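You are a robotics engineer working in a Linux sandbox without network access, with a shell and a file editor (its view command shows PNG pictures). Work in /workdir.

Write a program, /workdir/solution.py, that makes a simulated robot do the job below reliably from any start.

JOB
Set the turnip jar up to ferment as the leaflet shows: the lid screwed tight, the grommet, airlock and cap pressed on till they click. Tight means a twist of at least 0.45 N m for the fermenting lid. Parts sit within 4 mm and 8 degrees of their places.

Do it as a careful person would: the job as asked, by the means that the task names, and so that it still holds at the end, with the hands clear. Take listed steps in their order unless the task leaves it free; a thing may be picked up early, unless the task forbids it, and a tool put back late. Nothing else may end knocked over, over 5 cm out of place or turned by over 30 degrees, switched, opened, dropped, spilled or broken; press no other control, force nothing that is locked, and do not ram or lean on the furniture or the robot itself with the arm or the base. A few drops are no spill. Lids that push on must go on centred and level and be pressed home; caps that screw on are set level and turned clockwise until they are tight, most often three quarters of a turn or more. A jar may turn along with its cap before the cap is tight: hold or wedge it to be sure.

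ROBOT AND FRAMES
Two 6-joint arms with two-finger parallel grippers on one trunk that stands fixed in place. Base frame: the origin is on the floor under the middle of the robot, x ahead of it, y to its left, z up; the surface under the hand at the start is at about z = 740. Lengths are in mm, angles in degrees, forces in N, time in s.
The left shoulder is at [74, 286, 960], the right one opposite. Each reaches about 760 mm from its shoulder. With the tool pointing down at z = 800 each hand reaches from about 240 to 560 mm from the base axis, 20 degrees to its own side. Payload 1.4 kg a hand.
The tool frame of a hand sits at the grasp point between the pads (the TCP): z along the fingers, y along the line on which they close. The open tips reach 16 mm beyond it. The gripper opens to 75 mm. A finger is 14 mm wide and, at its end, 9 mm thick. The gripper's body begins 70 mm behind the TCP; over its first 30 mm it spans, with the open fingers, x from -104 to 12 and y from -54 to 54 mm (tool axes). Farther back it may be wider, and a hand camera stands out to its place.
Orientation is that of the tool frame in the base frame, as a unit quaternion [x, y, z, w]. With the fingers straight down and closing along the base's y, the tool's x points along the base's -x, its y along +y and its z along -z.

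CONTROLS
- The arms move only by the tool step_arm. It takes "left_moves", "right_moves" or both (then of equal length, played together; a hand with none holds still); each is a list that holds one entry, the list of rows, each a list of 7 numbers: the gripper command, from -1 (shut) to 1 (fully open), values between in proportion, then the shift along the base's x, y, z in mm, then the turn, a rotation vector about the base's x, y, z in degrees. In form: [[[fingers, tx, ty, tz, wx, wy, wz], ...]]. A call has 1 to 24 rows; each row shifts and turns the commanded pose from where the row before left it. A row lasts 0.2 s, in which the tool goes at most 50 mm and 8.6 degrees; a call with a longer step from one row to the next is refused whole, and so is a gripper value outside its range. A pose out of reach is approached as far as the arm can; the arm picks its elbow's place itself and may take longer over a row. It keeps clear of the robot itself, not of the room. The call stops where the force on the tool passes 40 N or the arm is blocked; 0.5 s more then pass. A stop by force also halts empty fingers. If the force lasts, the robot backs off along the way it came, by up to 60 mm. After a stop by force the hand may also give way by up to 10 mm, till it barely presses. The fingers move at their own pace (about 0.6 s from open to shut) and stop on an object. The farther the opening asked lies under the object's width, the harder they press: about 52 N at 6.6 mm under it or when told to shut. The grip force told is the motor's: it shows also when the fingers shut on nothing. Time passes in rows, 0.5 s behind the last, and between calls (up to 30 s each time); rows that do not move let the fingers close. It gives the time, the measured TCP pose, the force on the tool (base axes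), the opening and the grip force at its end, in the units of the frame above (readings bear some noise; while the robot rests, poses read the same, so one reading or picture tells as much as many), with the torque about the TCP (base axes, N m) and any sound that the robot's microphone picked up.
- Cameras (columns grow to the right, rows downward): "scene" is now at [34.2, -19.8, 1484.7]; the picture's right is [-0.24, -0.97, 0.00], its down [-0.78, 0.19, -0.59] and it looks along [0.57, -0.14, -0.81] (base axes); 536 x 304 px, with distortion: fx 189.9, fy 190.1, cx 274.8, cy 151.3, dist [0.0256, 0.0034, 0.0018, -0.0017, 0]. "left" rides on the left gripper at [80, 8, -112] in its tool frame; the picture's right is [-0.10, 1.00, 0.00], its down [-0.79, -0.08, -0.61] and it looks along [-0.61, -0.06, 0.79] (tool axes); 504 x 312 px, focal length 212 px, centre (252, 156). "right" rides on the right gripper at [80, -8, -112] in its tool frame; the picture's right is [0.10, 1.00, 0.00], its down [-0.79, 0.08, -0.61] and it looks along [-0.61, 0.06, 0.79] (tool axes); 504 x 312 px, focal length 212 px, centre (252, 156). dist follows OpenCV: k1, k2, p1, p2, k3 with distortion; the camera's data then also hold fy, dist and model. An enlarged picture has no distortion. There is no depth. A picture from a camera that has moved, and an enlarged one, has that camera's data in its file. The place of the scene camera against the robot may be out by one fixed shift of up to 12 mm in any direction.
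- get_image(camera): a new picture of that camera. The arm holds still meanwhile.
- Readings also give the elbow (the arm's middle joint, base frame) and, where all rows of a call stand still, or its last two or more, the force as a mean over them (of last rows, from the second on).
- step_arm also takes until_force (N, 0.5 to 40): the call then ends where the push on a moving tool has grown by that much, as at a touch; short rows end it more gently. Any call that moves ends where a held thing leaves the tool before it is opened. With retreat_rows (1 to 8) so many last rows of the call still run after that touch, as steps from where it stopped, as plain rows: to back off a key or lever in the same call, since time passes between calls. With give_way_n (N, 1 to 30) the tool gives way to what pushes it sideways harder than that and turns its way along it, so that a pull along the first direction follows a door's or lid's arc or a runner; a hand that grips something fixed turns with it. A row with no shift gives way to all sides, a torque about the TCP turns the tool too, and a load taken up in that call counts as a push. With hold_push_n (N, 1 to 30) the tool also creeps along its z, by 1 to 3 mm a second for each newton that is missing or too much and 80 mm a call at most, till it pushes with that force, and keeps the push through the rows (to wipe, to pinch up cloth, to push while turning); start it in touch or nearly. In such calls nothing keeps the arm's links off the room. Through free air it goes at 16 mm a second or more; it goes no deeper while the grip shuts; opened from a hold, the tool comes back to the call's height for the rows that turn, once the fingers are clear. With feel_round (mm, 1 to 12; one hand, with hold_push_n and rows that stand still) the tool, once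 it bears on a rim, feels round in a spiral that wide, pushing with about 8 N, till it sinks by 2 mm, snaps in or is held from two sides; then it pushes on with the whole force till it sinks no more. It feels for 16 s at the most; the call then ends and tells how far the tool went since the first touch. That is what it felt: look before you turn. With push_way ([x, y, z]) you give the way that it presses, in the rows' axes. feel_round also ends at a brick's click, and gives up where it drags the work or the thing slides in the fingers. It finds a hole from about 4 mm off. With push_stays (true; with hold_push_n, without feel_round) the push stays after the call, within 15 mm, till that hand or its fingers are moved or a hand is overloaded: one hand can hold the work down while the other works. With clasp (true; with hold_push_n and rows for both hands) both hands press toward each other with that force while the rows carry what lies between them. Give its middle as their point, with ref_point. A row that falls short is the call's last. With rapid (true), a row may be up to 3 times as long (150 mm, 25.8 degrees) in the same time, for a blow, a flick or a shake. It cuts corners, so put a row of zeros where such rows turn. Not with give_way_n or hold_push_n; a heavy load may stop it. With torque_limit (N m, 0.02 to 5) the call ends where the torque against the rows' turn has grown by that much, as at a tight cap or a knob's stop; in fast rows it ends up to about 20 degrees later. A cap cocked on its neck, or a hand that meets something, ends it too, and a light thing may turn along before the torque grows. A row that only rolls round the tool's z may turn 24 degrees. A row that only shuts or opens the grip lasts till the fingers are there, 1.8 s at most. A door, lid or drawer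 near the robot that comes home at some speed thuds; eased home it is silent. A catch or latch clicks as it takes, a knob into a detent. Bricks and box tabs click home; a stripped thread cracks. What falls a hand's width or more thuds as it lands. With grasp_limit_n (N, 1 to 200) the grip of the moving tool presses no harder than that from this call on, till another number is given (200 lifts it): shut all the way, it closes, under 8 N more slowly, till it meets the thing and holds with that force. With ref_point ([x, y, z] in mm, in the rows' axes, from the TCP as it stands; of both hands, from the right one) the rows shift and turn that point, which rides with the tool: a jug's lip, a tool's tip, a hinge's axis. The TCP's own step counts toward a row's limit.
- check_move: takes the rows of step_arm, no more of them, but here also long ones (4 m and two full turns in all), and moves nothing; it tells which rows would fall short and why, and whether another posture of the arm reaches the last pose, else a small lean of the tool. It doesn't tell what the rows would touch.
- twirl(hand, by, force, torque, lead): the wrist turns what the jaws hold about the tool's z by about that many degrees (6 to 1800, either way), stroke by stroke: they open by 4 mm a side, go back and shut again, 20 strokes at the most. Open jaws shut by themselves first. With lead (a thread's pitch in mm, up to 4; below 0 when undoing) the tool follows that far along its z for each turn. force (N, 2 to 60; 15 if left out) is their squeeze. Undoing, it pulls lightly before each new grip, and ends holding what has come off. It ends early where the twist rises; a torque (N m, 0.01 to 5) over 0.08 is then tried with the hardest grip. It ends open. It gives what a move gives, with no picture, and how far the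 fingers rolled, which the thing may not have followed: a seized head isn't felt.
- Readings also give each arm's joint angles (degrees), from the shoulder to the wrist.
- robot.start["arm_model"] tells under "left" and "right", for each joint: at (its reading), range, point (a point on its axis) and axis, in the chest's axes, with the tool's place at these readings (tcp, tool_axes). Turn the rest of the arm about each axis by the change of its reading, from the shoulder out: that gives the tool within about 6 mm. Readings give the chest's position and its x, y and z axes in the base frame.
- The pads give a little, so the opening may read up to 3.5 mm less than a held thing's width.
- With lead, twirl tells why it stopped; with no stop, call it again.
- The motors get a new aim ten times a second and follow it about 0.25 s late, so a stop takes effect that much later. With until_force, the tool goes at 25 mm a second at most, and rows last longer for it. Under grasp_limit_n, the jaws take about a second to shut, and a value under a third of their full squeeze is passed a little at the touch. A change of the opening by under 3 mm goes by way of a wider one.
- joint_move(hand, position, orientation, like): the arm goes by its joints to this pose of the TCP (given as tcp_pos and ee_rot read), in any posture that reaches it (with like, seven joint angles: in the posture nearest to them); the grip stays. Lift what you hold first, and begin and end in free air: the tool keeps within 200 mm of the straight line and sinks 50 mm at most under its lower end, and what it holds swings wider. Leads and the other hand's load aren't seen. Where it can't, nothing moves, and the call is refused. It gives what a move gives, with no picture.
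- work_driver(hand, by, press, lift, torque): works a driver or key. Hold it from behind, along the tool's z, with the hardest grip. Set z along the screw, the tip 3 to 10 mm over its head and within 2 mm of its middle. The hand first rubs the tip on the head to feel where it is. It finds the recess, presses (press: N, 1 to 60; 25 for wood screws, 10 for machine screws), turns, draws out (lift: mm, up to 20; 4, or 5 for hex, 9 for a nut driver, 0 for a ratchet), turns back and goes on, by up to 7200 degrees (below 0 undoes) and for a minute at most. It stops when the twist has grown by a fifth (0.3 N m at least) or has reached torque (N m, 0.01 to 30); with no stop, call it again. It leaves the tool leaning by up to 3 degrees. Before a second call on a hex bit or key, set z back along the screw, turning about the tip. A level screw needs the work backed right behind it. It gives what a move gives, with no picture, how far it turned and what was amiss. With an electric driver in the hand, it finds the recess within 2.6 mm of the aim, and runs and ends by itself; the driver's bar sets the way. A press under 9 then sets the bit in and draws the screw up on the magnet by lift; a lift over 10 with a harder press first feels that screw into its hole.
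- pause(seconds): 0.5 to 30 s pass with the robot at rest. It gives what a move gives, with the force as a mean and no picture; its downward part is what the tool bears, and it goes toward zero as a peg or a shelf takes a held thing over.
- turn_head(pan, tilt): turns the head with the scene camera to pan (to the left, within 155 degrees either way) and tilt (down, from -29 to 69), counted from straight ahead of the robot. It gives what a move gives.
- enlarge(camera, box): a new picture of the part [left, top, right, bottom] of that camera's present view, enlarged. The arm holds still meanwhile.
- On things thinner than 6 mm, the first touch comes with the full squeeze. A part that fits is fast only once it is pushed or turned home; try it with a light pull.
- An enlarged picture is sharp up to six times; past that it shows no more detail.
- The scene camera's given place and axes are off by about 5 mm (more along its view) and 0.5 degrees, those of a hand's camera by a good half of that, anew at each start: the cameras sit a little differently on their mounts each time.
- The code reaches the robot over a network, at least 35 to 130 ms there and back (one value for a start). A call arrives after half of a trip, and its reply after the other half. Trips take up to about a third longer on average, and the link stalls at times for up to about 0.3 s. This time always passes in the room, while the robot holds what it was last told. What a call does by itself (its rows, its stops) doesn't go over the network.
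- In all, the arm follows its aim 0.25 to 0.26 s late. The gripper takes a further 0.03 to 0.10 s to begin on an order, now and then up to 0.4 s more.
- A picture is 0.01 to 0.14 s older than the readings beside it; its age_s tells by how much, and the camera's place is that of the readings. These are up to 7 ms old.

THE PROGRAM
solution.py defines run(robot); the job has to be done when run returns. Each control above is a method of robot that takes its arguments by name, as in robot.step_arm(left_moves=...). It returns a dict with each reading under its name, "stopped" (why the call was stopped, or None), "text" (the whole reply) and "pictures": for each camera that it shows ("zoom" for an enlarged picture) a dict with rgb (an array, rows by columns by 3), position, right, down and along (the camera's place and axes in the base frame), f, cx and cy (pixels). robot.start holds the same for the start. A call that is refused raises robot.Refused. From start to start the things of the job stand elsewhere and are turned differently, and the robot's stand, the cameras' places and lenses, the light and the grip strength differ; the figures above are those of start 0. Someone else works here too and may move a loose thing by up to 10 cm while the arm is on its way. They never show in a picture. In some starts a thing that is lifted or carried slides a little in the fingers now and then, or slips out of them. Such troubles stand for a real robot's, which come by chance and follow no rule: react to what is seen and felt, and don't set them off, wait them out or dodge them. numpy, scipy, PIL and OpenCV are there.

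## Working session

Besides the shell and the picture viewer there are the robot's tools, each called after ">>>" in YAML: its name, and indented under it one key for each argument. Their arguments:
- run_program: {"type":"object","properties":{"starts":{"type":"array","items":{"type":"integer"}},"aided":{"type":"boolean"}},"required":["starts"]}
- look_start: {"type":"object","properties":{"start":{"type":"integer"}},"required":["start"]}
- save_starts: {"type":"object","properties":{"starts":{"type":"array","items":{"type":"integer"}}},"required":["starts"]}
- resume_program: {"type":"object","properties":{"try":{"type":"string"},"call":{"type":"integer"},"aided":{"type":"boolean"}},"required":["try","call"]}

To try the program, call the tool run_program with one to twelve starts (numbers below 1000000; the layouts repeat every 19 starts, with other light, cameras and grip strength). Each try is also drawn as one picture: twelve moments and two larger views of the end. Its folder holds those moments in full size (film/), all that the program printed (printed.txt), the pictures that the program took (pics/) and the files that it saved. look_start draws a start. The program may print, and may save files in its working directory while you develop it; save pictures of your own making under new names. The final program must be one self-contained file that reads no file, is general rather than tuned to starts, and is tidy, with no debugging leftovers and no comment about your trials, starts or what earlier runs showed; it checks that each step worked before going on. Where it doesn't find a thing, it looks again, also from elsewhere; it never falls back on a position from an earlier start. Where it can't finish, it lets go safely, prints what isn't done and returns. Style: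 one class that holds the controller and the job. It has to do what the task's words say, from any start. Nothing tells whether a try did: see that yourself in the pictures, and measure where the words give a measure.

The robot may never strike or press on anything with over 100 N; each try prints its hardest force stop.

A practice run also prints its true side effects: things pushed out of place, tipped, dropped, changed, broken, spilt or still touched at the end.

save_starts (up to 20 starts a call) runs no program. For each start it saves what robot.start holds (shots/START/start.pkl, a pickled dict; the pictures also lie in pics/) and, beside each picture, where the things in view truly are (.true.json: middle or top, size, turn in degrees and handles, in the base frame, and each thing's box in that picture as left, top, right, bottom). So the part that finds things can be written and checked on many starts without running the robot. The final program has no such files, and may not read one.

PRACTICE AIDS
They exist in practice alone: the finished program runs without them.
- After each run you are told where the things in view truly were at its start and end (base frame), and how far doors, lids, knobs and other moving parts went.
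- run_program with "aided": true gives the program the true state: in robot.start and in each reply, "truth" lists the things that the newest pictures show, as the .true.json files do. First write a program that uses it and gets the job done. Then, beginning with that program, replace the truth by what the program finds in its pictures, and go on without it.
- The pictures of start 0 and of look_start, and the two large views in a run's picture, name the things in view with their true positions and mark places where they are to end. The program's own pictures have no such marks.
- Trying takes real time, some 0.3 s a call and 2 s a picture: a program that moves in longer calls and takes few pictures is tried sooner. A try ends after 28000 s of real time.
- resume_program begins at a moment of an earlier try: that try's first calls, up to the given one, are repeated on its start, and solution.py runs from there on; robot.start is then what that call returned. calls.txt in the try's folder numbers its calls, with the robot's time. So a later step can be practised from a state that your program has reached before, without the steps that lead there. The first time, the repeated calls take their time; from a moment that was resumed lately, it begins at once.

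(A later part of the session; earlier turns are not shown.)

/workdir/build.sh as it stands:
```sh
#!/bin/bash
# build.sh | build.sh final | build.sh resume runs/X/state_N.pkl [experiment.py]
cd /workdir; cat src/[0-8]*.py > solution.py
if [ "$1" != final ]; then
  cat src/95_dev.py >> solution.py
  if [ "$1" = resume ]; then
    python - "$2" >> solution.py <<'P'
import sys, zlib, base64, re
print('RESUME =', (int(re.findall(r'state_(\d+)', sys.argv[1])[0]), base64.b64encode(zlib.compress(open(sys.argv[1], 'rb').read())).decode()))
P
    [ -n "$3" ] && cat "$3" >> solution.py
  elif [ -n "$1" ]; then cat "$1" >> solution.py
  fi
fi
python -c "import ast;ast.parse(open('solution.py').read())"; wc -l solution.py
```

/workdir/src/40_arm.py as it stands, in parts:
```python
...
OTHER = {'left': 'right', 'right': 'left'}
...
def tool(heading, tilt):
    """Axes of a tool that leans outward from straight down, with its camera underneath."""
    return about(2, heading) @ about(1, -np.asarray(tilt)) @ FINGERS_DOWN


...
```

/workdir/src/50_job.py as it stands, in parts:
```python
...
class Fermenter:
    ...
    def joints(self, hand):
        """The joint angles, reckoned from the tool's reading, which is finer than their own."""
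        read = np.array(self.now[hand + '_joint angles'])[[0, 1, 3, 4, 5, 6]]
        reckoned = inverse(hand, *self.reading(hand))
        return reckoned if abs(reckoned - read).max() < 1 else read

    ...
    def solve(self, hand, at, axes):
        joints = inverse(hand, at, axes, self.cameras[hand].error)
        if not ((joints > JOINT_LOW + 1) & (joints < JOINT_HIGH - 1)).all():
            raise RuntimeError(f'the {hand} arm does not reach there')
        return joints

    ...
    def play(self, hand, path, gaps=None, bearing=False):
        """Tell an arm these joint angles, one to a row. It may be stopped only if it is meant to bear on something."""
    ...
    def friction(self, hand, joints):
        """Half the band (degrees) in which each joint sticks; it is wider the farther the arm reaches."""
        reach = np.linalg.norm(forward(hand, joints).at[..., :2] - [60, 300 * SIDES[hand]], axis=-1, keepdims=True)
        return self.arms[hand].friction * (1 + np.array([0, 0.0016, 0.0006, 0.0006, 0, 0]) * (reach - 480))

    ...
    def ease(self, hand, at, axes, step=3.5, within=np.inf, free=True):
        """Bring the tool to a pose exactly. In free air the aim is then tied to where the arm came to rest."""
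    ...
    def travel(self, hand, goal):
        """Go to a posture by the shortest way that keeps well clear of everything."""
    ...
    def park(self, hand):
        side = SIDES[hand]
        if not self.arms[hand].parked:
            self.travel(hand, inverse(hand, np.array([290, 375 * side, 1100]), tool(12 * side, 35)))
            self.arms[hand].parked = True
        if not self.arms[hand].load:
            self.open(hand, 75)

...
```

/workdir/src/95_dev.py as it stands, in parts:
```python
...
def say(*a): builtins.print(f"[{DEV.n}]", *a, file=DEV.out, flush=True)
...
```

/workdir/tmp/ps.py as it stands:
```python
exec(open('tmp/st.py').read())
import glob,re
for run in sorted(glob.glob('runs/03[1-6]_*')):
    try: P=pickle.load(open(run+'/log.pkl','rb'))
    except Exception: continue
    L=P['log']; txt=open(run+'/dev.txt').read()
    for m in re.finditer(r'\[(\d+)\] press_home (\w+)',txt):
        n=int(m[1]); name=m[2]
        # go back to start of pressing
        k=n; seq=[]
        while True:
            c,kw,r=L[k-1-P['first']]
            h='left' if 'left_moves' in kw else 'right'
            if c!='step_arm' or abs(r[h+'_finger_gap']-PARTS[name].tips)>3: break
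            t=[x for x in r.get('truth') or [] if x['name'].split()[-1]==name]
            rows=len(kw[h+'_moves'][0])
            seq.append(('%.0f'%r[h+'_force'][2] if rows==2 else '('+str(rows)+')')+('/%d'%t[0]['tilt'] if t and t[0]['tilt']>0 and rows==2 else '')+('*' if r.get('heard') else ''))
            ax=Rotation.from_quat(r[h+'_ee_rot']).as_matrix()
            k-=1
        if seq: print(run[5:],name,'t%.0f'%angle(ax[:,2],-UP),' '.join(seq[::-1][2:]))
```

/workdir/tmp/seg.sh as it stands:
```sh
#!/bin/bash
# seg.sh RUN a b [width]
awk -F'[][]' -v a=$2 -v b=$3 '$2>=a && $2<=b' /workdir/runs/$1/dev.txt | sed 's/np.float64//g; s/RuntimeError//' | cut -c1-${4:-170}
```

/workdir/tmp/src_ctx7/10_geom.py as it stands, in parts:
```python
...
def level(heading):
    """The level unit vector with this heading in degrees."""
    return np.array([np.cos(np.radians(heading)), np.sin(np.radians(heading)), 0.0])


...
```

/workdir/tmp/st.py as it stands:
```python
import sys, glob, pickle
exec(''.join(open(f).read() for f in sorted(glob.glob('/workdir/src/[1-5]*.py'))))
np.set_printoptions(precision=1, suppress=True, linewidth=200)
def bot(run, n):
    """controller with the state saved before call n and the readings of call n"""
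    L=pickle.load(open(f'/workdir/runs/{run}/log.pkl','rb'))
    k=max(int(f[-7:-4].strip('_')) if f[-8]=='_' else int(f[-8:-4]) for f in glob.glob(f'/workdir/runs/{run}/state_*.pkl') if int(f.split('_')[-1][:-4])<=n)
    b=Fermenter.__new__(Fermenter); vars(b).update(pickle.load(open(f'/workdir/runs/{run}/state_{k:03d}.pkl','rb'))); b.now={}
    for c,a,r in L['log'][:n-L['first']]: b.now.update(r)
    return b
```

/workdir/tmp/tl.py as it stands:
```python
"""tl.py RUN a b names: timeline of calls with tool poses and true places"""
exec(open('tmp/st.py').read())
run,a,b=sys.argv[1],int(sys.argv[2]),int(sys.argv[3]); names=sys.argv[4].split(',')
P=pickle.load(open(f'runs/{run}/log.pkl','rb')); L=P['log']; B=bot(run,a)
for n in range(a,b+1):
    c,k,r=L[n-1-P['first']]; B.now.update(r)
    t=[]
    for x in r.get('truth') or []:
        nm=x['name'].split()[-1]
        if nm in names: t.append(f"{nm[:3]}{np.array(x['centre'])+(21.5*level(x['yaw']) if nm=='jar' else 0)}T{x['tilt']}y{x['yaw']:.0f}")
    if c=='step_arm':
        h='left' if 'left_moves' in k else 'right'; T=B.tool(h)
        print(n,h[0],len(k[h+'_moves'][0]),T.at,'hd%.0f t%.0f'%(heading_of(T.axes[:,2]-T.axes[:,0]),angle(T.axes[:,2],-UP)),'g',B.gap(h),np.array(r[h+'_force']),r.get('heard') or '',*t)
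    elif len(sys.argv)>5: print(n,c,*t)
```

```bash
cd /workdir; for r in 025 026 027 028 029 030; do echo "== $r $(wc -l < runs/${r}_start6/dev.txt)"; done; cut -c1-120 runs/026_start6/dev.txt | grep -v "inspect\|load\|refit\|sight\|pick\|onward\|grasp" | head -60; sed -n '/^\[495/,$p' runs/027_start6/dev.txt | cut -c1-110
```

```text
== 025 30
== 026 61
== 027 86
== 028 38
== 029 38
== 030 38
[340] RESYNC right [-0.   0.5 -1.   0.4 -0.1  0. ]
[363] enter True [0.5 0.6 8.1] 19
[364] == up to 13
[365] F2 go915 cp945/2 [0.7 0.3 4.4] [1.4, 0.5, 2.2] [-0.01, 0.04, -0.03]
[366] F3 go915 cp943/2 [0.3 0.7 2.8] [2.7, 1.4, 2.7] [-0.02, 0.01, 0.0]
[367] F4 go915 cp942 [ 0.3 -0.   1.2] [2.1, 1.5, 4.1] [-0.03, -0.01, 0.01]
[368] HEARD snap [0.1, 0.6, 2.7]
[368] F5 go915 cp941 [ 0.8 -0.2  0.3] [0.1, 0.6, 2.7] [0.02, -0.01, -0.02]
[369] F6 go914 cp941 [ 0.4  0.1 -0.1] [2.6, 1.6, 5.6] [0.01, 0.04, -0.03]
[370] F7 go914 cp940 [ 0.6 -0.3 -1.2] [2.1, 1.4, 6.7] [0.03, -0.03, 0.02]
[376] == down
[382] == pull
[384] F-4 go915 cp941 [2.3 0.  1.6] [-2.1, -2.3, -1.7] [-0.03, 0.0, -0.04]
[385] F-6 go915 cp942 [2.5 0.5 2.2] [0.1, -0.3, -3.4] [-0.04, 0.04, 0.01]
[387] F-10 go949/6 cp976/6 [16.4 12.8 35.6] [-0.4, 0.1, -0.9] [-0.05, 0.07, 0.01]
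[388] relaxed go951/7 cp977/7 [17.4 13.4 36.3] [3.0, 3.1, 1.6] [-0.03, 0.04, -0.05]
[397] enter True [-0.1 -0.6  9.3] 19
[398] == up to 24
[399] F2 go916 cp942 [ 0.5 -0.6  2. ] [2.1, 2.7, 3.1] [-0.02, 0.02, 0.01]
[402] F5 go915 cp941 [ 0.4 -1.2  0.6] [3.1, 1.8, 2.6] [-0.01, 0.03, -0.03]
[403] F6 go914 cp941 [ 0.2 -1.1 -0.2] [1.7, 2.2, 6.1] [-0.03, 0.04, 0.01]
[406] F9 go914 cp940 [ 0.2 -1.5 -1.6] [-1.3, -0.3, 6.9] [0.05, 0.04, -0.02]
[421] == down
[422] F22 go913 cp940 [-2.6 -4.3 -6.1] [-1.4, -0.7, 20.5] [0.09, 0.03, -0.03]
[426] F14 go914 cp940 [-0.8 -2.9 -3.1] [0.0, 0.0, 13.6] [-0.02, 0.03, -0.01]
[433] == pull
[436] F-6 go916 cp942 [1.2 0.5 3.2] [-1.9, -1.8, -3.3] [-0.06, 0.05, -0.04]
[437] F-8 go917 cp944 [1.4 0.9 5. ] [-1.3, -2.6, -5.2] [-0.04, 0.07, 0.0]
[438] F-10 go956/9 cp982/9 [19.1 16.1 41.8] [0.2, -1.2, -2.3] [-0.03, 0.08, 0.0]
[439] relaxed go956/10 cp982/10 [20.1 15.5 41.8] [-0.6, 0.7, -0.9] [0.01, 0.01, -0.04]
[450] enter True [-0.1 -0.5  9.6] 19
[451] == up to 16
[452] F2 go916 [ 0.4 -0.4  1.8] [2.7, 2.4, 2.8] [-0.04, 0.0, 0.0]
[455] F5 go915 [ 0.3 -1.2  1.2] [2.1, 0.4, 2.2] [-0.01, -0.05, 0.01]
[457] F7 go914 [-0.2 -1.  -0.1] [1.1, 1.4, 4.8] [-0.01, -0.02, 0.03]
[466] == down
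[474] == pull
[477] F-6 go915 [1.  0.1 2.4] [-0.3, -0.9, -3.3] [-0.03, 0.04, -0.01]
[478] F-8 go916 [1.3 1.  3.7] [-1.6, -0.9, -5.0] [-0.05, 0.07, -0.02]
[479] F-10 go949/9 [16.4 14.2 35.8] [0.8, 0.8, -1.8] [-0.01, 0.09, -0.01]
[480] relaxed go953/9 [18.7 15.  38.4] [0.9, 0.7, 0.2] [0.06, -0.03, -0.03]
[491] enter True [-2.2 -0.7 11.2] 19
[492] END cpu5
[495] HEARD pop [0.6, 0.1, 12.0]
[495] F11 go914 cp940 cp973 [-0.  -1.8  1.8] [0.6, 0.1, 12.0] [-0.04, -0.11, 0.0]
[496] HEARD pop [2.4, 0.9, 16.4]
[496] F12 go913 cp940 cp973 [ 0.4 -2.6  1.2] [2.4, 0.9, 16.4] [-0.09, -0.07, -0.01]
[504] == down from 20
[509] HEARD snap [0.5, 0.9, 7.8]
[509] F5 go914 cp940 cp973 [-0.6 -1.6  2.5] [0.5, 0.9, 7.8] [-0.09, -0.06, 0.02]
[510] F2 go914 cp940 cp974 [-0.1 -1.6  3.1] [-1.4, -1.4, 2.5] [-0.1, -0.02, -0.01]
[512] off go914 cp940 cp973
[515] tips on cap go914 cp940/2 cp974/2 [ 1.3 -0.   3.8] [5.1, 3.4, 7.3] [-0.09, 0.0, -0.02]
[519] F4 go914 cp940 cp974/2 [0.5 0.3 3.1] [0.9, 0.9, 6.3] [0.02, -0.07, 0.01]
[520] F5 go914 cp940 cp974 [0.4 0.1 2.8] [-0.5, -1.7, 6.7] [0.0, -0.09, -0.01]
[521] F6 go914 cp940 cp973 [-0.2  0.2  2.4] [-1.9, -1.9, 6.3] [0.01, -0.12, 0.02]
[528] HEARD pop [-2.3, -0.9, 12.2]
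[528] F13 go913 cp940 cp973 [ 0.4 -2.3  1. ] [-2.3, -0.9, 12.2] [0.01, -0.14, -0.02]
[532] HEARD snap [-0.5, -0.2, 19.7]
[532] F17 go913 cp940 cp973 [-1.3 -3.  -0.1] [-0.5, -0.2, 19.7] [-0.07, -0.14, -0.02]
[533] HEARD pop [-1.0, 0.3, 20.4]
[533] F18 go913 cp940 cp973 [-1.2 -3.6 -0.8] [-1.0, 0.3, 20.4] [-0.08, -0.16, -0.02]
[537] == down from 22
[542] F7 go914 cp940 cp973 [-0.5 -1.1  2.1] [1.8, 0.9, 9.1] [-0.04, -0.06, 0.03]
[543] HEARD snap [4.2, 3.0, 11.1]
[543] F4 go914 cp940 cp974 [-0.2 -0.6  2.7] [4.2, 3.0, 11.1] [-0.13, -0.03, 0.0]
[544] F1 go914 cp940/2 cp974/2 [ 1.2 -1.1  3.1] [1.1, 1.6, 5.3] [-0.12, -0.03, 0.0]
[546] off go914 cp940 cp973
[550] refit cap sc0.88/1.00 [413.9   7.2 974.3] T0.7 err[ 0.9 -2.8  1.3] T0 y-32 
[552] grasp cap gap 41.0 [-0.2 -0.3  2.3] [1.5, 0.6, -0.3]
[552] == pull
[555] HEARD pop [0.4, 0.5, -3.2]
[555] F-6 go914 cp941 cp986/3 [ 4.7  3.7 13.4] [0.4, 0.5, -3.2] [-0.04, 0.06, -0.05]
[555] END cpu15
```

```bash
cd /workdir; sed -i "s#runs/03\[1-6\]_\*#runs/'+sys.argv[1]+'_*#" tmp/ps.py; python tmp/ps.py 043 | sort -k2,2 | cut -c1-200; for s in 26 29 31 35; do echo == $s; grep -B7 -A1 "enter False" runs/043_start$s/dev.txt | grep "load\|refit\|lean\|enter\|onward" | cut -c1-150; done
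```

```text
043_start26 cap t41 (12) (3)
043_start29 cap t24 (6)* (3)
043_start30 cap t44 (7)* (3)
043_start31 cap t30 (6) 2 2 3 6 7 (10) (10) (10) (10)* (3)
043_start32 cap t38 (12) (11) (10)* (3)
043_start34 cap t26 (8) 0 2 2 0 2 (10) (10) (10) (10)* (3)
043_start35 cap t32 (9) 5 3 3 4 8 (10) (10) (10) (10)* (3)
043_start37 cap t55 (10)* (3)
043_start26 cup t38 (14) 1 4 2/1 5/1 4* (3)
043_start29 cup t34 (11) (14)* (3)
043_start30 cup t40 (11) 2 4 5 5/1 7/1* (3)
043_start31 cup t33 (13) 0 4 2 4* (3)
043_start32 cup t39 (12) (11) (22)* (3)
043_start34 cup t31 (14) 1 1 1 1 4/1 6* (3)
043_start35 cup t39 (11) (15) -1 0 0/1 5* (3)
043_start37 cup t29 (12) 1 1 3 5 2* (3)
043_start29 grommet t35 (7) 1 1 2 3/1 4/1 5/2 6* (3)
043_start30 grommet t37 (9) 1 1 0/1 3/1 3/1 5* (3)
043_start31 grommet t29 (7) 2 1 3 4 4/1 6* (3)
043_start32 grommet t31 (11) (12) -0 0 1 2/1 3/1 4/1 3/3 5* (3)
043_start34 grommet t45 (8) 2 2 4 4 6/1 5* (3)
043_start35 grommet t31 (7) 2 1 1 3/1 5/1 3* (3)
043_start37 grommet t44 (10) (9) 0 1 2/1 4/1 4/1 4/2 5/3 7* (3)
== 26
[410] load sc0.77/0.61 n1 gap 35.0 [ 5.4 -0.5  7.4] phi39 [ 344.8 -180.9  830. ] T0.8 err[-3.2 -4.9  5. ] T1 y-162
[410] onward left L6 a0 r0 tilt40 cost0.5 to hd-30 
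[416] load sc0.77/0.63 n1 gap 34.9 [ 6.9 -0.2  9.5] phi38 [496.3  53.6 961.5] T0.8 err[ 1.3 -2.4 -0.5] T2 y-109
[417] refit lid sc0.75/0.66 [496.4  50.4 894.6] T0.9 err[ 0.4 -2.6 -0.4] T0 y81 
[422]   lean 2.0 2.5 [-0.8 -0.   0.8] [-1.4, 1.1, 0.0] [495.7  50.4 956.8] T0.3 err[ 2.7 -1.6 -1.2] T2 y-110
[423]   lean 2.0 4.5 [-0.6  0.1  1. ] [-1.9, 1.5, 0.1] [495.9  50.5 956.8] T0.4 err[ 1.9 -1.5 -1.2] T2 y-109
[423] enter False [-0.6  0.1 17.1] 19.0
== 29
[403] load sc0.83/0.63 n1 gap 35.1 [ 2.8  0.1 15.7] phi32 [ 396.1 -406.1  825.3] T1.4 err[-2.9  0.9 -1.7] T0 y-100
[403] onward right L6 a0 r0 tilt30 cost0.6 to hd30 
[408] load sc0.84/0.66 n1 gap 35.1 [ 4.9  0.7 20. ] phi28 [439.4 -69.8 961.4] T3.6 err[ 1.4  4.2 -2.6] T3 y-49
[409] refit lid sc0.83/0.69 [439.4 -71.7 892.5] T0.4 err[-0.6  4.3 -2.5] T0 y109 
[412]   lean 2.0 2.5 [-1.6 -0.6  0.9] [-2.6, -0.5, 0.4] [437.8 -72.3 954.2] T0.1 err[ 0.8  3.7 -3.8] T1 y-49
[413]   lean 2.0 4.5 [-1.3 -0.6  0.8] [-1.0, -0.1, 1.5] [438.2 -72.4 954. ] T0.2 err[ 1.2  3.6 -4. ] T1 y-49
[413] enter False [-1.3 -0.6 16.5] 19.0
== 31
[351] load sc0.90/0.82 n1 gap 24.7 [ 6.9  0.  18.8] phi30 [ 380.1 -149.6  797.1] T0.3 err[ 2.1 -3.6  0.1] T0 y168
[351] onward right L11 a0 r0 tilt30 cost0.2 to hd30 
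[356] load sc0.87/0.82 n1 gap 24.7 [ 5.7 -0.  20.9] phi32 [483.2 -47.8 933. ] T1.3 err[ 5.2 -1.8 -1. ] T1 y167
[357] refit lid sc0.84/0.91 [480.2 -46.8 896.1] T0.4 err[ 3.2 -2.8  1.1] T0 y-96 
[360]   lean 3.0 2.5 [-1.6 -0.4  0.5] [-0.5, -1.0, 2.0] [478.5 -47.1 922.2] T0.3 err[ 4.5 -2.1 -1.8] T1 y168
[361]   lean 3.0 4.5 [-1.6 -0.6  0.9] [-1.7, 0.2, 0.5] [478.6 -47.3 922.1] T0.2 err[ 4.6 -2.3 -1.9] T1 y168
[361] enter False [-1.6 -0.6  7.3] 10.5
== 35
[396] load sc0.81/0.65 n1 gap 35.0 [ 1.5 -0.2 17. ] phi39 [ 339.2 -370.7  818. ] T1.8 err[ 5.2  3.3 -2. ] T1 y21
[396] onward right L6 a0 r0 tilt40 cost0.7 to hd30 
[401] load sc0.79/0.66 n1 gap 35.0 [ 1.3  0.4 17.9] phi39 [497.5  -3.2 968.4] T0.3 err[5.5 4.8 0.4] T2 y91
[402] refit lid sc0.84/0.60 [498.1  -4.9 896.2] T0.6 err[5.1 5.1 1.2] T0 y-128 
[407]   lean 2.0 2.5 [-1.2 -0.3  0.8] [-1.2, -0.2, 3.0] [496.9  -5.2 957.9] T0.3 err[ 5.9  4.8 -0.1] T1 y90
[408]   lean 2.0 4.5 [-0.5 -0.9  1.2] [-0.6, 0.0, 2.6] [497.6  -5.8 958.2] T0.3 err[6.6 4.2 0.2] T1 y91
[408] enter False [-0.5 -0.9 17. ] 19.0
```

```bash
cd /workdir; cat > tmp/xs.py <<'E'
def experiment(b):
    for hand, heading, tilt, at in (('right', 40, 50, [411, -37, 992]), ('left', -30, 30, [560, 20, 992])):
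        b.park(OTHER[hand])
        axes = tool(heading, tilt); at = np.array(at, float) + [0, 0, 60]
        b.travel(hand, b.solve(hand, at, axes))
        rad, tan = level(heading), level(heading + 90)
        def err(): e = b.tool(hand).at - at; return np.array([e @ rad, e @ tan, e[2]])
        for k in range(5):
            b.ease(hand, at, axes, 2.0); say('X ease', err())
        arm = b.arms[hand]
        for j, step in ((1, 0.2), (0, 0.05), (2, 0.1)):
            for way in (1, -1):
                q = b.joints(hand); arm0 = q.copy(); e0 = err(); out = []
                band = b.friction(hand, q)[j]
                for k in range(9):
                    aim = arm0.copy(); aim[j] += way * (0.75 * band + k * step)
                    b.play(hand, np.array([aim]))
                    out.append(b.joints(hand)[j] - q[j])
                say('X joint', j, 'band%.2f' % band, np.round(np.array(out) * 100).astype(int), err() - e0)
                b.play(hand, np.array([b.joints(hand)]))
        for k in range(2):
          for way in (1, -1):
            q = b.joints(hand); e0 = err(); band = b.friction(hand, q)[1]
            path = q + np.outer(way * (band + np.linspace(0, 1.5, 9)), np.eye(6)[1])
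            b.play(hand, path); say('X slide', way, b.joints(hand) - q, err() - e0)
            b.play(hand, np.array([b.joints(hand)]))
E
./build.sh resume runs/043_start37/state_$(ls runs/043_start37 | grep state | sed -n 2p | cut -c7-9).pkl tmp/xs.py; ls runs/043_start37 | grep state | tr '\n' ' '
```

```text
2406 solution.py
state_000.pkl state_054.pkl state_081.pkl state_111.pkl state_140.pkl state_143.pkl state_178.pkl state_208.pkl state_285.pkl state_310.pkl state_339.pkl state_363.pkl state_404.pkl state_442.pkl state_471.pkl state_494.pkl 
```

>>> resume_program:
  try: "043_start37"
  call: 54
  aided: true

```text
start 37: the program ran to its end; ended at 158 s after 77 calls; force stops 0; side effects: none; picture: runs/044_start37/film.png
truly, at the start (base frame, mm): turnip jar middle [431.0, -28.0, 815.0], turned -180.0 degrees; pickle follower middle [300.0, 153.0, 772.0], turned -79.0 degrees; stoneware weight middle [296.0, 310.0, 755.0], turned 30.0 degrees; stoneware weight middle [497.0, 291.0, 755.0], turned 82.0 degrees; jar gasket middle [468.0, 145.0, 761.0], turned -89.0 degrees; airlock bell middle [562.0, -13.0, 757.0], turned -115.0 degrees; fermenting lid middle [406.0, -415.0, 762.0], turned -103.0 degrees; lid grommet middle [566.0, -349.0, 752.0], turned 126.0 degrees; airlock cup middle [269.0, 20.0, 774.0], turned 116.0 degrees; airlock cap middle [263.0, -253.0, 747.0], turned -38.0 degrees; grey fermenting board middle [426.0, -255.0, 754.0], turned -90.0 degrees; white fermenting board middle [412.0, 199.0, 748.0], turned -89.0 degrees
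truly, at the end (base frame, mm): turnip jar middle [431.0, -28.0, 815.0], turned -180.0 degrees; pickle follower middle [300.0, 153.0, 772.0], turned -79.0 degrees; stoneware weight middle [296.0, 310.0, 755.0], turned 30.0 degrees; stoneware weight middle [497.0, 291.0, 755.0], turned 82.0 degrees; jar gasket middle [468.0, 145.0, 761.0], turned -89.0 degrees; airlock bell middle [562.0, -13.0, 757.0], turned -115.0 degrees; fermenting lid middle [406.0, -415.0, 762.0], turned -103.0 degrees; lid grommet middle [566.0, -349.0, 752.0], turned 126.0 degrees; airlock cup middle [269.0, 20.0, 774.0], turned 116.0 degrees; airlock cap middle [263.0, -253.0, 747.0], turned -38.0 degrees; grey fermenting board middle [426.0, -255.0, 754.0], turned -90.0 degrees; white fermenting board middle [412.0, 199.0, 748.0], turned -89.0 degrees
Traceback (most recent call last):
  File "solution.py", line 2373, in run
    globals().get('experiment', Fermenter.work)(b)
    ~~~~~~~~~~~~~~~~~~~~~~~~~~~~~~~~~~~~~~~~~~~^^^
  File "solution.py", line 2385, in experiment
    b.travel(hand, b.solve(hand, at, axes))
                   ~~~~~~~^^^^^^^^^^^^^^^^
  File "solution.py", line 1015, in solve
    raise RuntimeError(f'the {hand} arm does not reach there')
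RuntimeError: the left arm does not reach there
```

```bash
cd /workdir; cut -c1-150 runs/044_start37/dev.txt
```

```text
[58] X ease [ 1.  -0.3  1.2]
[59] X ease [-0.1  0.7 -0.8]
[60] X ease [ 0.7 -0.1  0.9]
[61] X ease [-0.3  0.7  1.4]
[62] X ease [-1.1 -0.5 -0.5]
[71] X joint 1 band1.41 [  9  18  20 115 117 115 123 139 173] [  2.7   0.4 -12. ]
[81] X joint 1 band1.41 [ -1  -5  -5 -19 -19 -49 -50 -81 -79] [-0.9 -0.6  6.9]
[91] X joint 0 band0.47 [18 17 19 21 22 22 24 35 36] [0.4 3.  0.5]
[101] X joint 0 band0.47 [-13 -13 -15 -15 -18 -19 -20 -22 -23] [ 0.5 -1.6  0.7]
[111] X joint 2 band1.26 [-9  7  7 10 14 47 50 54 57] [-1.4  0.9 -4.1]
[121] X joint 2 band1.26 [ -21  -28  -35  -28  -77  -90  -94  -97 -102] [ 3.2 -0.   7.7]
[123] X slide 1 [ 0.1  1.8 -0.1  0.1 -0.  -0.1] [  2.6   0.4 -13. ]
[125] X slide -1 [ 0.  -1.9  0.2 -0.3 -0.   0. ] [-2.5  0.4 13.4]
[127] X slide 1 [ 0.   1.8 -0.2  0.2  0.1 -0. ] [  2.5  -0.3 -12.9]
[129] X slide -1 [-0.1 -1.8  0.1 -0.1 -0.1  0. ] [-2.6  0.  13.3]
[131] END cpu0
```

```bash
cd /workdir; tmp/seg.sh 043_start26 478 548 150;  python tmp/tl.py 043_start26 496 503 cap,cup | cut -c1-200; tmp/seg.sh 031_start9 446 462 150
```

```text
[479] sight lid sc0.90/0.89 [496.   51.6 895.3] T0.4 err[ 0.  -1.4  0.3] T0 y81
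[482] load sc0.92/0.70 n1 gap 19.9 [ 9.4  0.3 18.9] phi45 [496.4  51.  992.9] T1.1 err[ 0.4 -2.  -0.1] T2 y-66
[483] refit cup sc0.72/0.83 [496.6  51.2 940.9] T0.7 err[ 0.6 -1.8  0.9] T0 y-149 
[489] refit cup sc0.81/0.66 [497.   51.4 939.1] T1.4 err[ 1.  -1.6 -0.9] T0 y-149 
[489] confirm bell sc0.83/0.88 off [ 1.8  2.2 -1.2] [498.7  53.4 949.4] T2.3 err[ 2.7 -0.6 -1.6] T0 y-65
[489] --- step 8 cap 997s cpu96
[495] inspect cap sc0.92/1.00 [ 425.7 -372.4  746.5] T0.0 err[-1.3 -5.4 -0.5] T0 y173
[495] pick cap hd-10 right L2 a0 r0 tilt40 cost-0.6 to hd40 
[499] inspect cap sc0.94/1.00 [ 424.4 -372.7  746.6] T0.0 err[-2.6 -5.7 -0.4] T0 y173
[501] STOPPED stopped in row 6 (right hand): the force on the tool passed its limit at 40 N (the readings are from after the stop); the commanded pose
[501] RAISE grasp ('the right arm stopped: stopped in row 6 (right hand): the force on the tool passed its limit at 40 N (the readings are from after 
[501] >> Trouble: the right arm stopped: stopped in row 6 (right hand): the force on the tool passed its limit at 40 N (the readings are from after th
[504] --- step 8 cap 1028s cpu99
[514] survey cap jar [496.   51.6 813.5] 144.0
[516] inspect cap sc0.93/1.00 [ 425.5 -372.8  746.7] T0.0 err[-1.5 -5.8 -0.3] T0 y173
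[516] pick cap hd30 right L2 a0 r0 tilt40 cost-0.3 to hd40 
[520] inspect cap sc0.92/1.00 [ 424.7 -372.3  746.7] T0.0 err[-2.3 -5.3 -0.3] T0 y173
[523] grasp cap gap 41.1 [ 2.5 -0.4  1. ] [0.8, -0.8, 0.8]
[525] load sc0.91/0.69 n1 gap 41.1 [ 3.4  0.  10.3] phi40 [ 425.7 -373.6  790.9] T0.3 err[-1.3 -4.6 -0.1] T0 y168
[525] onward right L2 a0 r0 tilt40 cost0.3 to hd40 
[527] sight lid sc0.89/0.89 [495.9  50.8 895.5] T0.3 err[-0.1 -2.2  0.5] T0 y81
[530] load sc0.92/0.69 n1 gap 41.1 [ 3.5  0.1 10.2] phi40 [497.1  49.5 988.1] T1.4 err[ 1.1 -3.5  1.1] T1 y178
[531] refit cup sc0.82/0.71 [497.2  49.6 941.3] T1.3 err[ 1.2 -3.4  1.3] T0 y-149 
[535] enter True [-0.2 -0.4  1.2] 9.0
[540] HEARD snap [-4.8, -3.8, -4.5]
[542] press_home cap high1.2 clicks 3 [('gro', 914.0, 0), ('cup', 940.0, 0), ('cap', 973.0, 0)]
[544] refit cup sc0.98/0.15 [497.1  50.4 941.3] T1.0 err[ 1.1 -2.6  1.3] T0 y-149 
[544] confirm cap sc0.92/1.00 off [ 0.6  0.3 -0.6] [498.1  51.  973. ] T0.4 err[ 2.1 -2.   0. ] T0 y178
[548] >> The jar is set up.
[548] END cpu105
496 r 3 [ 390.3 -365.1  814.3] hd-10 t40 g 59.9 [-0.7 -1.  -0.5]  cup[496.  53. 940.]T0y-149 cap[ 427. -367.  747.]T0y173
497 r 7 [ 422.9 -371.1  784.1] hd-10 t41 g 59.9 [-0.1 -1.3  0.8]  cup[496.  53. 940.]T0y-149 cap[ 427. -367.  747.]T0y173
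498 r 14 [ 420.4 -371.7  775.9] hd-10 t40 g 59.9 [ 0.1 -0.7 -0.3]  cup[496.  53. 940.]T0y-149 cap[ 427. -367.  747.]T0y173
500 r 14 [ 419.7 -371.6  760.4] hd-10 t40 g 59.9 [0.1 0.  0.4]  cup[496.  53. 940.]T0y-149 cap[ 427. -367.  747.]T0y173
501 r 12 [ 418.4 -370.6  754.8] hd-10 t39 g 59.8 [-1.7  0.2  3.1]  cup[496.  53. 940.]T0y-149 cap[ 427. -367.  747.]T0y173
502 r 3 [ 418.4 -370.6  754.9] hd-10 t40 g 59.8 [-1.4  0.5  3.3]  cup[496.  53. 940.]T0y-149 cap[ 427. -367.  747.]T0y173
503 r 3 [ 418.9 -368.6  755. ] hd-10 t40 g 73.9 [-1.8  1.1  3.5]  cup[496.  53. 940.]T0y-149 cap[ 427. -367.  747.]T0y173
[448] HEARD snap [-1.2, -0.7, 4.5]
[449] press_home cup high12.8 clicks 2 [('gro', 914.0, 0), ('cup', 940.0, 0)]
[451] refit lid sc0.68/0.39 [439.1   9.2 898. ] T1.0 err[ 1.1 -4.8  3. ] T0 y104 
[451] confirm cup sc0.79/0.98 off [ 0.2 -0.4 -1. ] [439.4   8.8 942.1] T0.9 err[ 1.4 -5.2  2.1] T0 y-108 high sc0.78/0.98 [ 0.2 -0.4 -0.9]
[451] --- step 7 bell 904s cpu113
[455] vantage left [518.4  76.1 910.9]
[456] hollow 0.00 end [0. 0. 1.] at 34
[456] inspect bell sc0.93/1.00 [523.   28.  756.7] T0.0 err[ 0.  -8.  -0.3] T0 y1
[458] HEARD pop, pop [3.7, 0.8, 3.0]
[460] inspect bell sc0.98/1.00 [523.4  28.8 757.2] T0.0 err[ 0.4 -7.2  0.2] T0 y1
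[460] pick bell hd-110 left L13 a0 r0 tilt55 cost3.8 to hd-40 
```

```bash
cd /workdir; tmp/seg.sh 043_start32 140 215 150; tmp/seg.sh 043_start32 325 520 170 | grep -v "refit\|sight\|grasp\|RAISE\|Trouble"
```

```text
[140] load sc0.91/0.80 n1 gap 53.0 [ 2.7 -0.6 10.4] phi26 [484.5  10.  908.2] T2.4 err[0.5 1.  1.2] T3 y168
[141] refit follower sc0.97/0.71 [484.   10.4 864.4] T1.7 err[-1.   1.4  2.4] T0 y170 [-1.5  1.4]
[143] enter True [ 0.1  0.2 20.4] 31.0
[150] refit follower sc0.98/0.54 [484.9   9.9 864. ] T1.5 err[-1.1  0.9  2. ] T0 y169 [-0.6  0.8]
[150] confirm weight sc0.79/0.87 off [ 1.1 -0.7 -1. ] [486.    9.2 864. ] T1.1 err[0.  1.2 1. ] T0 y169
[150] --- step 3 gasket 292s cpu39
[151] vantage left [486.1  58.5 942.9]
[152] sight jar sc0.78/0.83 [485.4  10.1 814.3] T1.3 err[-0.6  1.6 -0.7] T0 y-90
[153] refit jar sc0.80/0.71 [485.4  10.4 814.9] T1.1 err[-0.6  1.9 -0.1] T0 y-90 
[153] refit follower sc0.98/1.00 [485.   10.9 864.2] T0.3 err[-1.   1.9  2.2] T0 y169 [-0.4  0.5]
[153] --- step 3 gasket 298s cpu40
[160] inspect gasket sc0.83/1.00 [519.2 240.1 760.2] T0.2 err[-0.8  2.1 -0.8] T0 y-81
[160] pick gasket hd-10 left L4 a-40 r0 tilt25 cost-1.1 to hd-40 
[164] inspect gasket sc0.89/0.94 [518.8 240.5 760.7] T0.2 err[-1.2  2.5 -0.3] T0 y-81
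[167] grasp gasket gap 10.0 [-0.4 -0.6 -0.4] [-0.6, 1.3, 0.7]
[169] RAISE check_load ('the gasket is not to be seen in the fingers') sc0.25/0.82
[169] >> Trouble: the gasket is not to be seen in the fingers
[171] STOPPED stopped in row 4 (left hand): the held thing left the tool; the commanded pose is now the measured one
[171] >> Trouble: the left arm stopped: stopped in row 4 (left hand): the held thing left the tool; the commanded pose is now the measured one
[171] --- step 3 gasket 335s cpu43
[180] survey gas lid gro cup bel cap jar [485.4  10.4 814.9] 90.0
[180] onward left L4 a-40 r0 tilt25 cost0.1 to hd-40 
[183] sight jar sc0.78/0.67 [485.8   8.5 814.6] T0.5 err[-0.2 -0.  -0.4] T0 y-90
[185] RAISE check_load ('the gasket has slipped out') sc0.78/0.67
[185] >> Trouble: the gasket has slipped out
[188] --- step 3 gasket 364s cpu47
[198] survey gas lid gro cup bel cap jar [485.8   8.5 814.6] 91.0
[200] inspect gasket sc0.90/1.00 [522.5 243.3 760.2] T0.1 err[-1.5  3.3 -0.8] T0 y-72
[200] pick gasket hd-0 left L4 a40 r0 tilt25 cost-1.0 to hd0 
[204] inspect gasket sc0.93/0.93 [522.2 243.6 760.5] T0.1 err[-1.8  3.6 -0.5] T0 y-72
[207] grasp gasket gap 9.7 [-1.8 -0.2 -2.9] [0.3, -0.3, 0.4]
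[209] load sc0.92/0.79 n1 gap 9.7 [  0.  -40.1  10.4] phi25 [523.9 242.8 805. ] T0.2 err[-2.1  3.8 -0. ] T0 y-73
[209] onward left L4 a40 r0 tilt25 cost0.2 to hd0 
[211] sight jar sc0.80/0.85 [485.9   9.6 814.7] T0.2 err[-0.1  1.1 -0.3] T0 y-90
[214] load sc0.90/0.79 n1 gap 9.7 [ -0.  -40.3  10.5] phi25 [488.9   7.7 904.3] T0.2 err[-0.1  1.7  0.3] T0 y-72
[215] refit jar sc0.77/0.64 [485.7  10.7 814.7] T0.3 err[-0.3  2.2 -0.3] T0 y-90 
[329] stroke left first30 span110 tilt40 turned108 [0.19, 0.21, 0.16, 0.16, 0.14] [('jar', 815.0, -90.0), ('lid', 896.0, -144.0)]
[346] stroke left first30 span110 tilt40 turned108 [0.15, 0.19, 0.16, 0.17, 0.15] [('jar', 815.0, -90.0), ('lid', 895.0, 109.0)]
[359] stroke left first30 span110 tilt40 turned70 [0.32, 0.34, 0.49] [('jar', 815.0, -151.0), ('lid', 895.0, 39.0)]
[360] --- step 5 grommet 757s cpu62
[370] survey gro cup bel cap jar [486.8  13.6 814.2] 91.0
[370] hold {'cost': 1.2, 'hand': 'left', 'by': 0.0, 'aslant': 10.0, 'tilt': 60.0}
[377] --- step 5 grommet 788s cpu68
[387] survey gro cup bel cap jar [486.8  13.6 814.2] 91.0
[387] hold {'cost': 2.0, 'hand': 'left', 'by': 0.0, 'aslant': -10.0, 'tilt': 40.0}
[394] --- step 5 grommet 818s cpu73
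[404] survey gro cup bel cap jar [486.8  13.6 814.2] 91.0
[404] hold {'cost': 3.1, 'hand': 'left', 'by': 0.0, 'aslant': 30.0, 'tilt': 60.0}
[411] --- step 5 grommet 849s cpu77
[421] survey gro cup bel cap jar [486.8  13.6 814.2] 91.0
[421] hold {'cost': 3.2, 'hand': 'left', 'by': 0.0, 'aslant': 10.0, 'tilt': 40.0}
[428] --- step 5 grommet 880s cpu82
[438] survey gro cup bel cap jar [486.8  13.6 814.2] 91.0
[438] hold {'cost': 3.3, 'hand': 'left', 'by': 0.0, 'aslant': -10.0, 'tilt': 60.0}
[445] --- step 5 grommet 912s cpu88
[455] survey gro cup bel cap jar [486.8  13.6 814.2] 91.0
[455] hold {'cost': 5.2, 'hand': 'left', 'by': 0.0, 'aslant': -20.0, 'tilt': 40.0}
[462] --- step 5 grommet 944s cpu92
[472] survey gro cup bel cap jar [486.8  13.6 814.2] 91.0
[472] hold {'cost': 5.6, 'hand': 'left', 'by': 0.0, 'aslant': 40.0, 'tilt': 70.0}
[480] --- step 5 grommet 977s cpu98
[491] survey gro cup bel cap jar [486.8  13.6 814.2] 91.0
[491] hold {'cost': 5.9, 'hand': 'right', 'by': 220.0, 'aslant': -10.0, 'tilt': 60.0}
[504] stroke left first30 span110 tilt40 turned108 [0.31, 0.17, 0.28] [('jar', 815.0, 97.0), ('lid', 895.0, -73.0)]
[505] --- step 5 grommet 1024s cpu103
[515] survey gro cup bel cap jar [494.4  13.4 815.2] 276.0
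[515] hold {'cost': 1.3, 'hand': 'right', 'by': 0.0, 'aslant': -10.0, 'tilt': 60.0}
[519] handle gap 12.1 [('jar', 815.0, 97.0), ('lid', 895.0, -73.0)]
```

```bash
cd /workdir; cat src/32_survey.py; python tmp/tl.py 043_start32 165 173 gasket | cut -c1-200
```

```text
# ---------------------------------------------------------------- finding things

LEAFLET_LEAN = 30.0
PEGS = (((-70, 60), 14, 13), ((-70, -10), 11, 21), ((-70, -80), 8, 10))


def rest_poses(name):
    """The ways a part can rest on a level surface: tilt of its axis, and height of its middle."""
    section = SHAPES[name].section
    moments = cv2.moments(np.float32(section))
    centre = np.array([0, moments['m11'] / moments['m10']])
    hull = cv2.convexHull(np.float32(np.vstack([section, section * [-1, 1]])))[:, 0]
    found = []
    for a, b in zip(hull, np.roll(hull, -1, 0)):
        along = unit(b - a)
        down = np.array([along[1], -along[0]])
        if (a - centre) @ along < -1 and (b - centre) @ along > 1 and down[0] > -1e-6:
            found.append((round(float(np.degrees(np.arctan2(abs(down[0]), -down[1])))), float(a @ down)))
    return [rest for rest in sorted(found, key=lambda rest: (rest[0] > 0, -rest[0]))
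            if name != 'weight' or rest[0] < 180]


def resting_guesses(name, eye, through, ground):
    """Poses in which a part could rest on the ground, with its middle on the ray through a point."""
    guesses = []
    for tilt, height in rest_poses(name):
        middle = eye + (through - eye) * (ground + height - eye[2]) / (through[2] - eye[2])
        for heading in range(0, 360, 45) if 0 < tilt < 180 else [0]:
            guesses.append(pose(middle, turn([0, 0, heading]) @ turn([0, tilt, 0]) @ UP))
    return guesses


def top_view(pictures, table_colour):
    """Pictures from one eye joined into a view straight down, a millimetre to the pixel on the table."""
    eye = np.array(pictures[0]['position'], float)
    top = dict(position=eye, right=[0, -1, 0], down=[-1, 0, 0], along=[0, 0, -1], f=eye[2] - TABLE,
               cx=640 - eye[1], cy=900 - eye[0])
    lens = lambda p: np.array([[p['f'], 0, p['cx'] - 0.5], [0, p['f'], p['cy'] - 0.5], [0, 0, 1]]) @ np.array(
        [p['right'], p['down'], p['along']], float)
    total, weight = np.zeros((740, 1280, 3), np.float32), np.zeros((740, 1280), np.float32)
    for picture in pictures:
        warp = lambda image: cv2.warpPerspective(image, lens(top) @ np.linalg.inv(lens(picture)), (1280, 740))
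        inset = cv2.distanceTransform(np.pad(np.ones(np.array(picture['rgb'].shape[:2]) - 4, np.uint8), 2), 2, 3)
        rgb, share = warp(np.float32(picture['rgb'])), warp(np.minimum(inset, 20)) * np.float32(picture['f'] / 1e3) ** 6
        both = (share > 0) & (weight > 0)
        if both.sum() > 500:
            rgb *= np.median(total[both] / weight[both, None] / (rgb[both] + 0.5), axis=0)
        total += rgb * share[..., None]
        weight += share
    view = make_view(dict(top, rgb=total / np.maximum(weight, 1e-9)[..., None]), table_colour)
    view.hidden = cv2.dilate(np.float32(weight == 0), np.ones((7, 7)))
    return view


def best_place(view, cues, middle, span):
    """Place (x, y, heading) of a rigid thing at which its points gather the most from their cue images."""
    for step in (10.0, 4.0, 1.5):
        images = [cv2.GaussianBlur(image, (0, 0), 0.4 * step) for image, _ in cues]
        steps = (step, step, step / 3.5)
        xs, ys, headings = (m + np.arange(-(s // d), s // d + 1) * d for m, s, d in zip(middle, span, steps))
        grid = np.array([(x, y, TABLE) for x in xs for y in ys])
        scores = np.array([sum(sample(image, project(view, grid[:, None] + points @ turn([0, 0, h]).T)).mean(1)
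                               for image, (_, points) in zip(images, cues)) for h in headings])
        i, k = np.unravel_index(scores.argmax(), scores.shape)
        middle, span = (*grid[k, :2], headings[i]), 1.5 * np.array(steps)
    return Data(at=grid[k], axes=turn([0, 0, headings[i]]))


def leaflet_points(across, up):
    across, up = np.broadcast_arrays(across, up)
    lean = np.radians(LEAFLET_LEAN)
    return np.stack([up * np.sin(lean), across, up * np.cos(lean)], -1).reshape(-1, 3)


def find_leaflet(top):
    """The middle of the leaflet's foot, by the lines of its grid."""
    light = np.log(top.rgb[..., 1] + 0.05)
    lines = [np.minimum(cv2.morphologyEx(light, cv2.MORPH_BLACKHAT, np.ones(size)), 0.1) for size in ((1, 9), (9, 1))]
    lines = [(line - cv2.blur(line, size)) * (1 - top.hidden) for line, size in zip(lines, ((25, 1), (1, 25)))]
    columns = leaflet_points(101.0 * np.arange(-2, 3)[:, None], np.linspace(15, 110, 10))
    rows = leaflet_points(np.linspace(-195, 195, 20), np.array([[2], [100.0]]))
    ink = np.minimum(cv2.blur(abs(light - cv2.blur(light, (9, 9))) * (1 - top.hidden), (35, 35)), 0.04)
    panels = leaflet_points(101.0 * np.arange(-1.5, 2)[:, None], np.array([45, 130]))
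    beside = leaflet_points(np.array([[-255], [255]]), np.array([45, 130]))
    cues = [(lines[0], columns), (lines[1], rows), (2 * ink, panels), (-2 * ink, beside)]
    return best_place(top, cues, (670, 0, 0), (130, 250, 15))


def find_board(top, white):
    """The middle of the white or the grey board, which are both bluer than the table."""
    light, u, v = cv2.split(top.tone)
    blue = cv2.GaussianBlur(v - u, (0, 0), 1.5)
    plain = ramp(np.hypot(u + 0.11, v - 0.2), 0.22, 0.14)
    shade = ramp(light, -0.15, 0.0) if white else ramp(light, 0.0, -0.15) * ramp(light, -1.3, -1)
    along = np.linspace(-0.9, 0.9, 14)
    cues = [(np.float32(plain * shade), np.array([(110 * a, 100 * b, BOARD) for a in along[::3] for b in along[::3]]))]
    for side in (-1, 1):
        inward = [np.clip(side * np.gradient(blue, axis=k) / 0.012, -1, 1) * (1 - top.hidden) for k in (0, 1)]
        cues.append((inward[0], np.array([(130 * side, 120 * a, BOARD) for a in along])))
        cues.append((inward[1], np.array([(130 * a, 120 * side, BOARD) for a in along])))
    return best_place(top, cues, (480, 240 if white else -240, 0), (150, 200, 15))


def table_edge(top):
    """The x of the table's near edge, where the darker floor begins."""
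    light = np.percentile(top.tone[420:, 200:1080, 0], 80, axis=1)
    dark = np.append(light < -0.4, True)
    return float(on_plane(top, (640, 420 + np.argmax(dark)), TABLE)[0])


def fill(view, mask, points, value):
    hull = cv2.convexHull(np.int32(project(view, points).clip(-9000, 9000).round()))
    cv2.fillConvexPoly(mask, hull, value)


def ring_points(name, at, grow=0.0):
    """Points on all the circles of a part."""
    a = np.linspace(0, 2 * np.pi, 16, endpoint=False)
    rings = [np.stack([(r + grow) * np.cos(a), (r + grow) * np.sin(a), z + 0 * a], 1) for r, z in SHAPES[name].section]
    return np.vstack(rings) @ frame(at.axis).T + at.at


def around(name, at, margin):
    """Points that enclose a part with a margin."""
    return np.vstack([ring_points(name, at) + way for way in margin * np.vstack([np.eye(3), -np.eye(3)])])


def patches(name, view, allowed):
    """Places of the patches that have a part's colour and about its size, the likeliest first."""
    body, found = SHAPES[name], []
    mask = np.uint8(cv2.GaussianBlur(alike(view, name) * allowed, (0, 0), 1.0) > 0.5)
    for outline in cv2.findContours(mask, cv2.RETR_EXTERNAL, cv2.CHAIN_APPROX_SIMPLE)[0]:
        hull = cv2.moments(cv2.convexHull(outline))
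        if hull['m00'] > 12:
            spot = on_plane(view, np.array([hull['m10'], hull['m01']]) / hull['m00'], TABLE + body.height / 2 + 4)
            share = hull['m00'] * pixel_size(view, spot) ** 2 / body.radius / (1.6 * body.radius + 1.3 * body.height)
            if 0.1 < share < 4:
                found.append((abs(np.log(share / 1.2)), *spot))
    return [np.array(patch[1:]) for patch in sorted(found)]


def best_fit(name, guesses, view, others=(), slack=6.0, height=4.0, favour=0.03, enough=np.inf):
    """The best of the fits from several guesses; those that rest as the first does are favoured."""
    best = None
    for guess in guesses:
        found = fit(name, guess, view, others, slack, lean=15.0, play=(30.0, 30.0, height))
        found.merit = found.evidence / max(found.seen, 0.6) - favour * (angle(guess.axis, guesses[0].axis) > 30)
        if best is None or found.merit > best.merit:
            best = found
        if best.score > enough:
            break
    return best


def allowed_ground(view, leaflet, edge):
    """Mask of where a picture shows the table top, in front of the leaflet and beside it."""
    mask = np.zeros(view.hidden.shape, np.float32)
    corners = np.array([(x, y, z) for x in (edge, 780) for y in (-620, 620) for z in (TABLE + 2, TABLE + 70)])
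    outline = np.vstack([np.linspace(a, b, 12) for a, b in itertools.combinations(corners, 2)])
    fill(view, mask, outline[(outline - view.eye) @ view.axes[2] > 20], 1.0)
    sheet = leaflet_points(np.linspace(-212, 212, 9)[:, None], np.linspace(10, 305, 6)) @ leaflet.axes.T + leaflet.at
    sheet = sheet[(sheet - view.eye) @ view.axes[2] > 20]
    if len(sheet) > 2:
        fill(view, mask, sheet, 0.0)
    return mask * (1 - view.hidden)


def find_jar(view, guess, reach, lean=1.0, height=3.0, others=()):
    """The jar in a picture: roughly by the turnips in it, then by its glass."""
    inside, play, found = stacked(['jar', 'turnips'], guess)[1][1], (30.0, 30.0, height), []
    for start in [*search('turnips', inside, view, reach, count=2), inside]:
        start = fit('turnips', start, view, others, 10.0, lean, play)
        start = pose(start.at + guess.at - inside.at, guess.axis)
        found.append(fit(['jar', 'turnips'], start, view, others, 5.0, lean, play))
    return fit('jar', max(found, key=lambda seen: seen.evidence), view, others, 2.0, lean, play)


HANDLE = np.array([(58, 22), (72, 22), (84, 13), (88, 0), (88, -16), (84, -28), (72, -38), (58, -38)], float)


def find_handle(view, jar):
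    """Heading of the jar's handle, which is greener than what lies beside it."""
    tint = np.float32(view.tone @ np.float32(SHAPES['jar'].tint))
    headings = np.arange(0, 360, 1.0)
    at = lambda turned, grow: sample(tint, project(view, np.array(
        [jar.at + np.outer(HANDLE[:, 0] + grow, level(h + turned)) + np.outer(HANDLE[:, 1], UP) for h in headings])))
    ridge = np.maximum(*(at(0, 0) - np.maximum(at(*a), at(*b)) for a, b in (((9, 0), (-9, 0)), ((0, 13), (0, -13)))))
    score = np.clip(ridge, -0.05, 0.12).mean(1)
    score = sum(np.roll(score, k) for k in range(-3, 4)) / 7
    return float(headings[score.argmax()]), float(score.max())


def find_part(name, view, allowed, ground, others):
    """The places where a picture of the table shows a part, the likeliest first."""
    height = SHAPES[name].height / 2
    spots = patches(name, view, allowed)[:4]
    if name == 'lid':
        spots = [on_plane(view, view.size * share, TABLE + height + 4) for share in itertools.product(
            (0.2, 0.4, 0.6, 0.8), (0.35, 0.7))]
        spots = sorted((search(name, pose(spot), view, 150.0)[0] for spot in spots), key=lambda place: -place.score)
        spots = [spot.at for spot in spots[:4]]
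    found = []
    for spot in spots:
        guesses = resting_guesses(name, view.eye, spot, float(ground(spot)))
        place = best_fit(name, guesses, view, others, height=6.0, favour=0.12 if name == 'cup' else 0.05, enough=0.85)
        if place.merit > 0.07 and sample(allowed, project(view, place.at)[None])[0] > 0.5:
            if all(norm(place.at - other.at) > SHAPES[name].radius for other in found):
                found.append(place)
    return sorted(found, key=lambda place: -place.merit)


def hollowness(bell, view, end):
    """How much darker the middle of one end of the bell is than its rim."""
    circle = np.array([level(heading) for heading in range(0, 360, 15)]) @ frame(end).T
    rings = bell.at + SHAPES['bell'].height / 2 * end + np.array([2.5, 5.0, 7.0, 9.7])[:, None, None] * circle
    blue = sample(view.rgb[..., 2], project(view, rings))
    return 1 - np.percentile(blue[:3], 25) / np.median(blue[3])


def closed_end_of(bell, view):
    """The way that the bell's closed end points, if the picture shows one of its ends well enough."""
    end = bell.axis * np.sign((view.eye - bell.at) @ bell.axis)
    if angle(view.eye - bell.at - SHAPES['bell'].height / 2 * end, end) > 58:
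        return None
    return -end if hollowness(bell, view, end) > 0.35 else end
165 l 12 [510.3 199.5 781.5] hd-10 t25 g 28.1 [ 0.2  0.4 -0.2]  gas[520. 238. 761.]T0y-81
166 l 13 [509.  200.5 773.3] hd-10 t25 g 28.1 [-0.8 -0.2  0.7]  gas[520. 238. 761.]T0y-81
167 l 6 [509.  200.6 773.3] hd-10 t25 g 10.0 [-0.6  1.3  0.7]  gas[523. 236. 762.]T1y-85
168 l 9 [508.4 200.7 815.5] hd-10 t25 g 8.1 [ 2.3 -0.1  0.2]  gas[517. 231. 779.]T29y-78
170 l 3 [508.4 200.7 815.6] hd-10 t25 g 8.0 [2.3 0.  0.5]  gas[517. 231. 779.]T29y-78
171 l 10 [511.1 198.2 831.9] hd-10 t25 g 0.0 [ 1.1 -1.4  1.1]  gas[524. 240. 761.]T0y-72
172 l 22 [ 286.3  376.3 1093.4] hd13 t34 g 0.0 [ 0.2 -0.4 -0.3]  gas[524. 240. 761.]T0y-72
```

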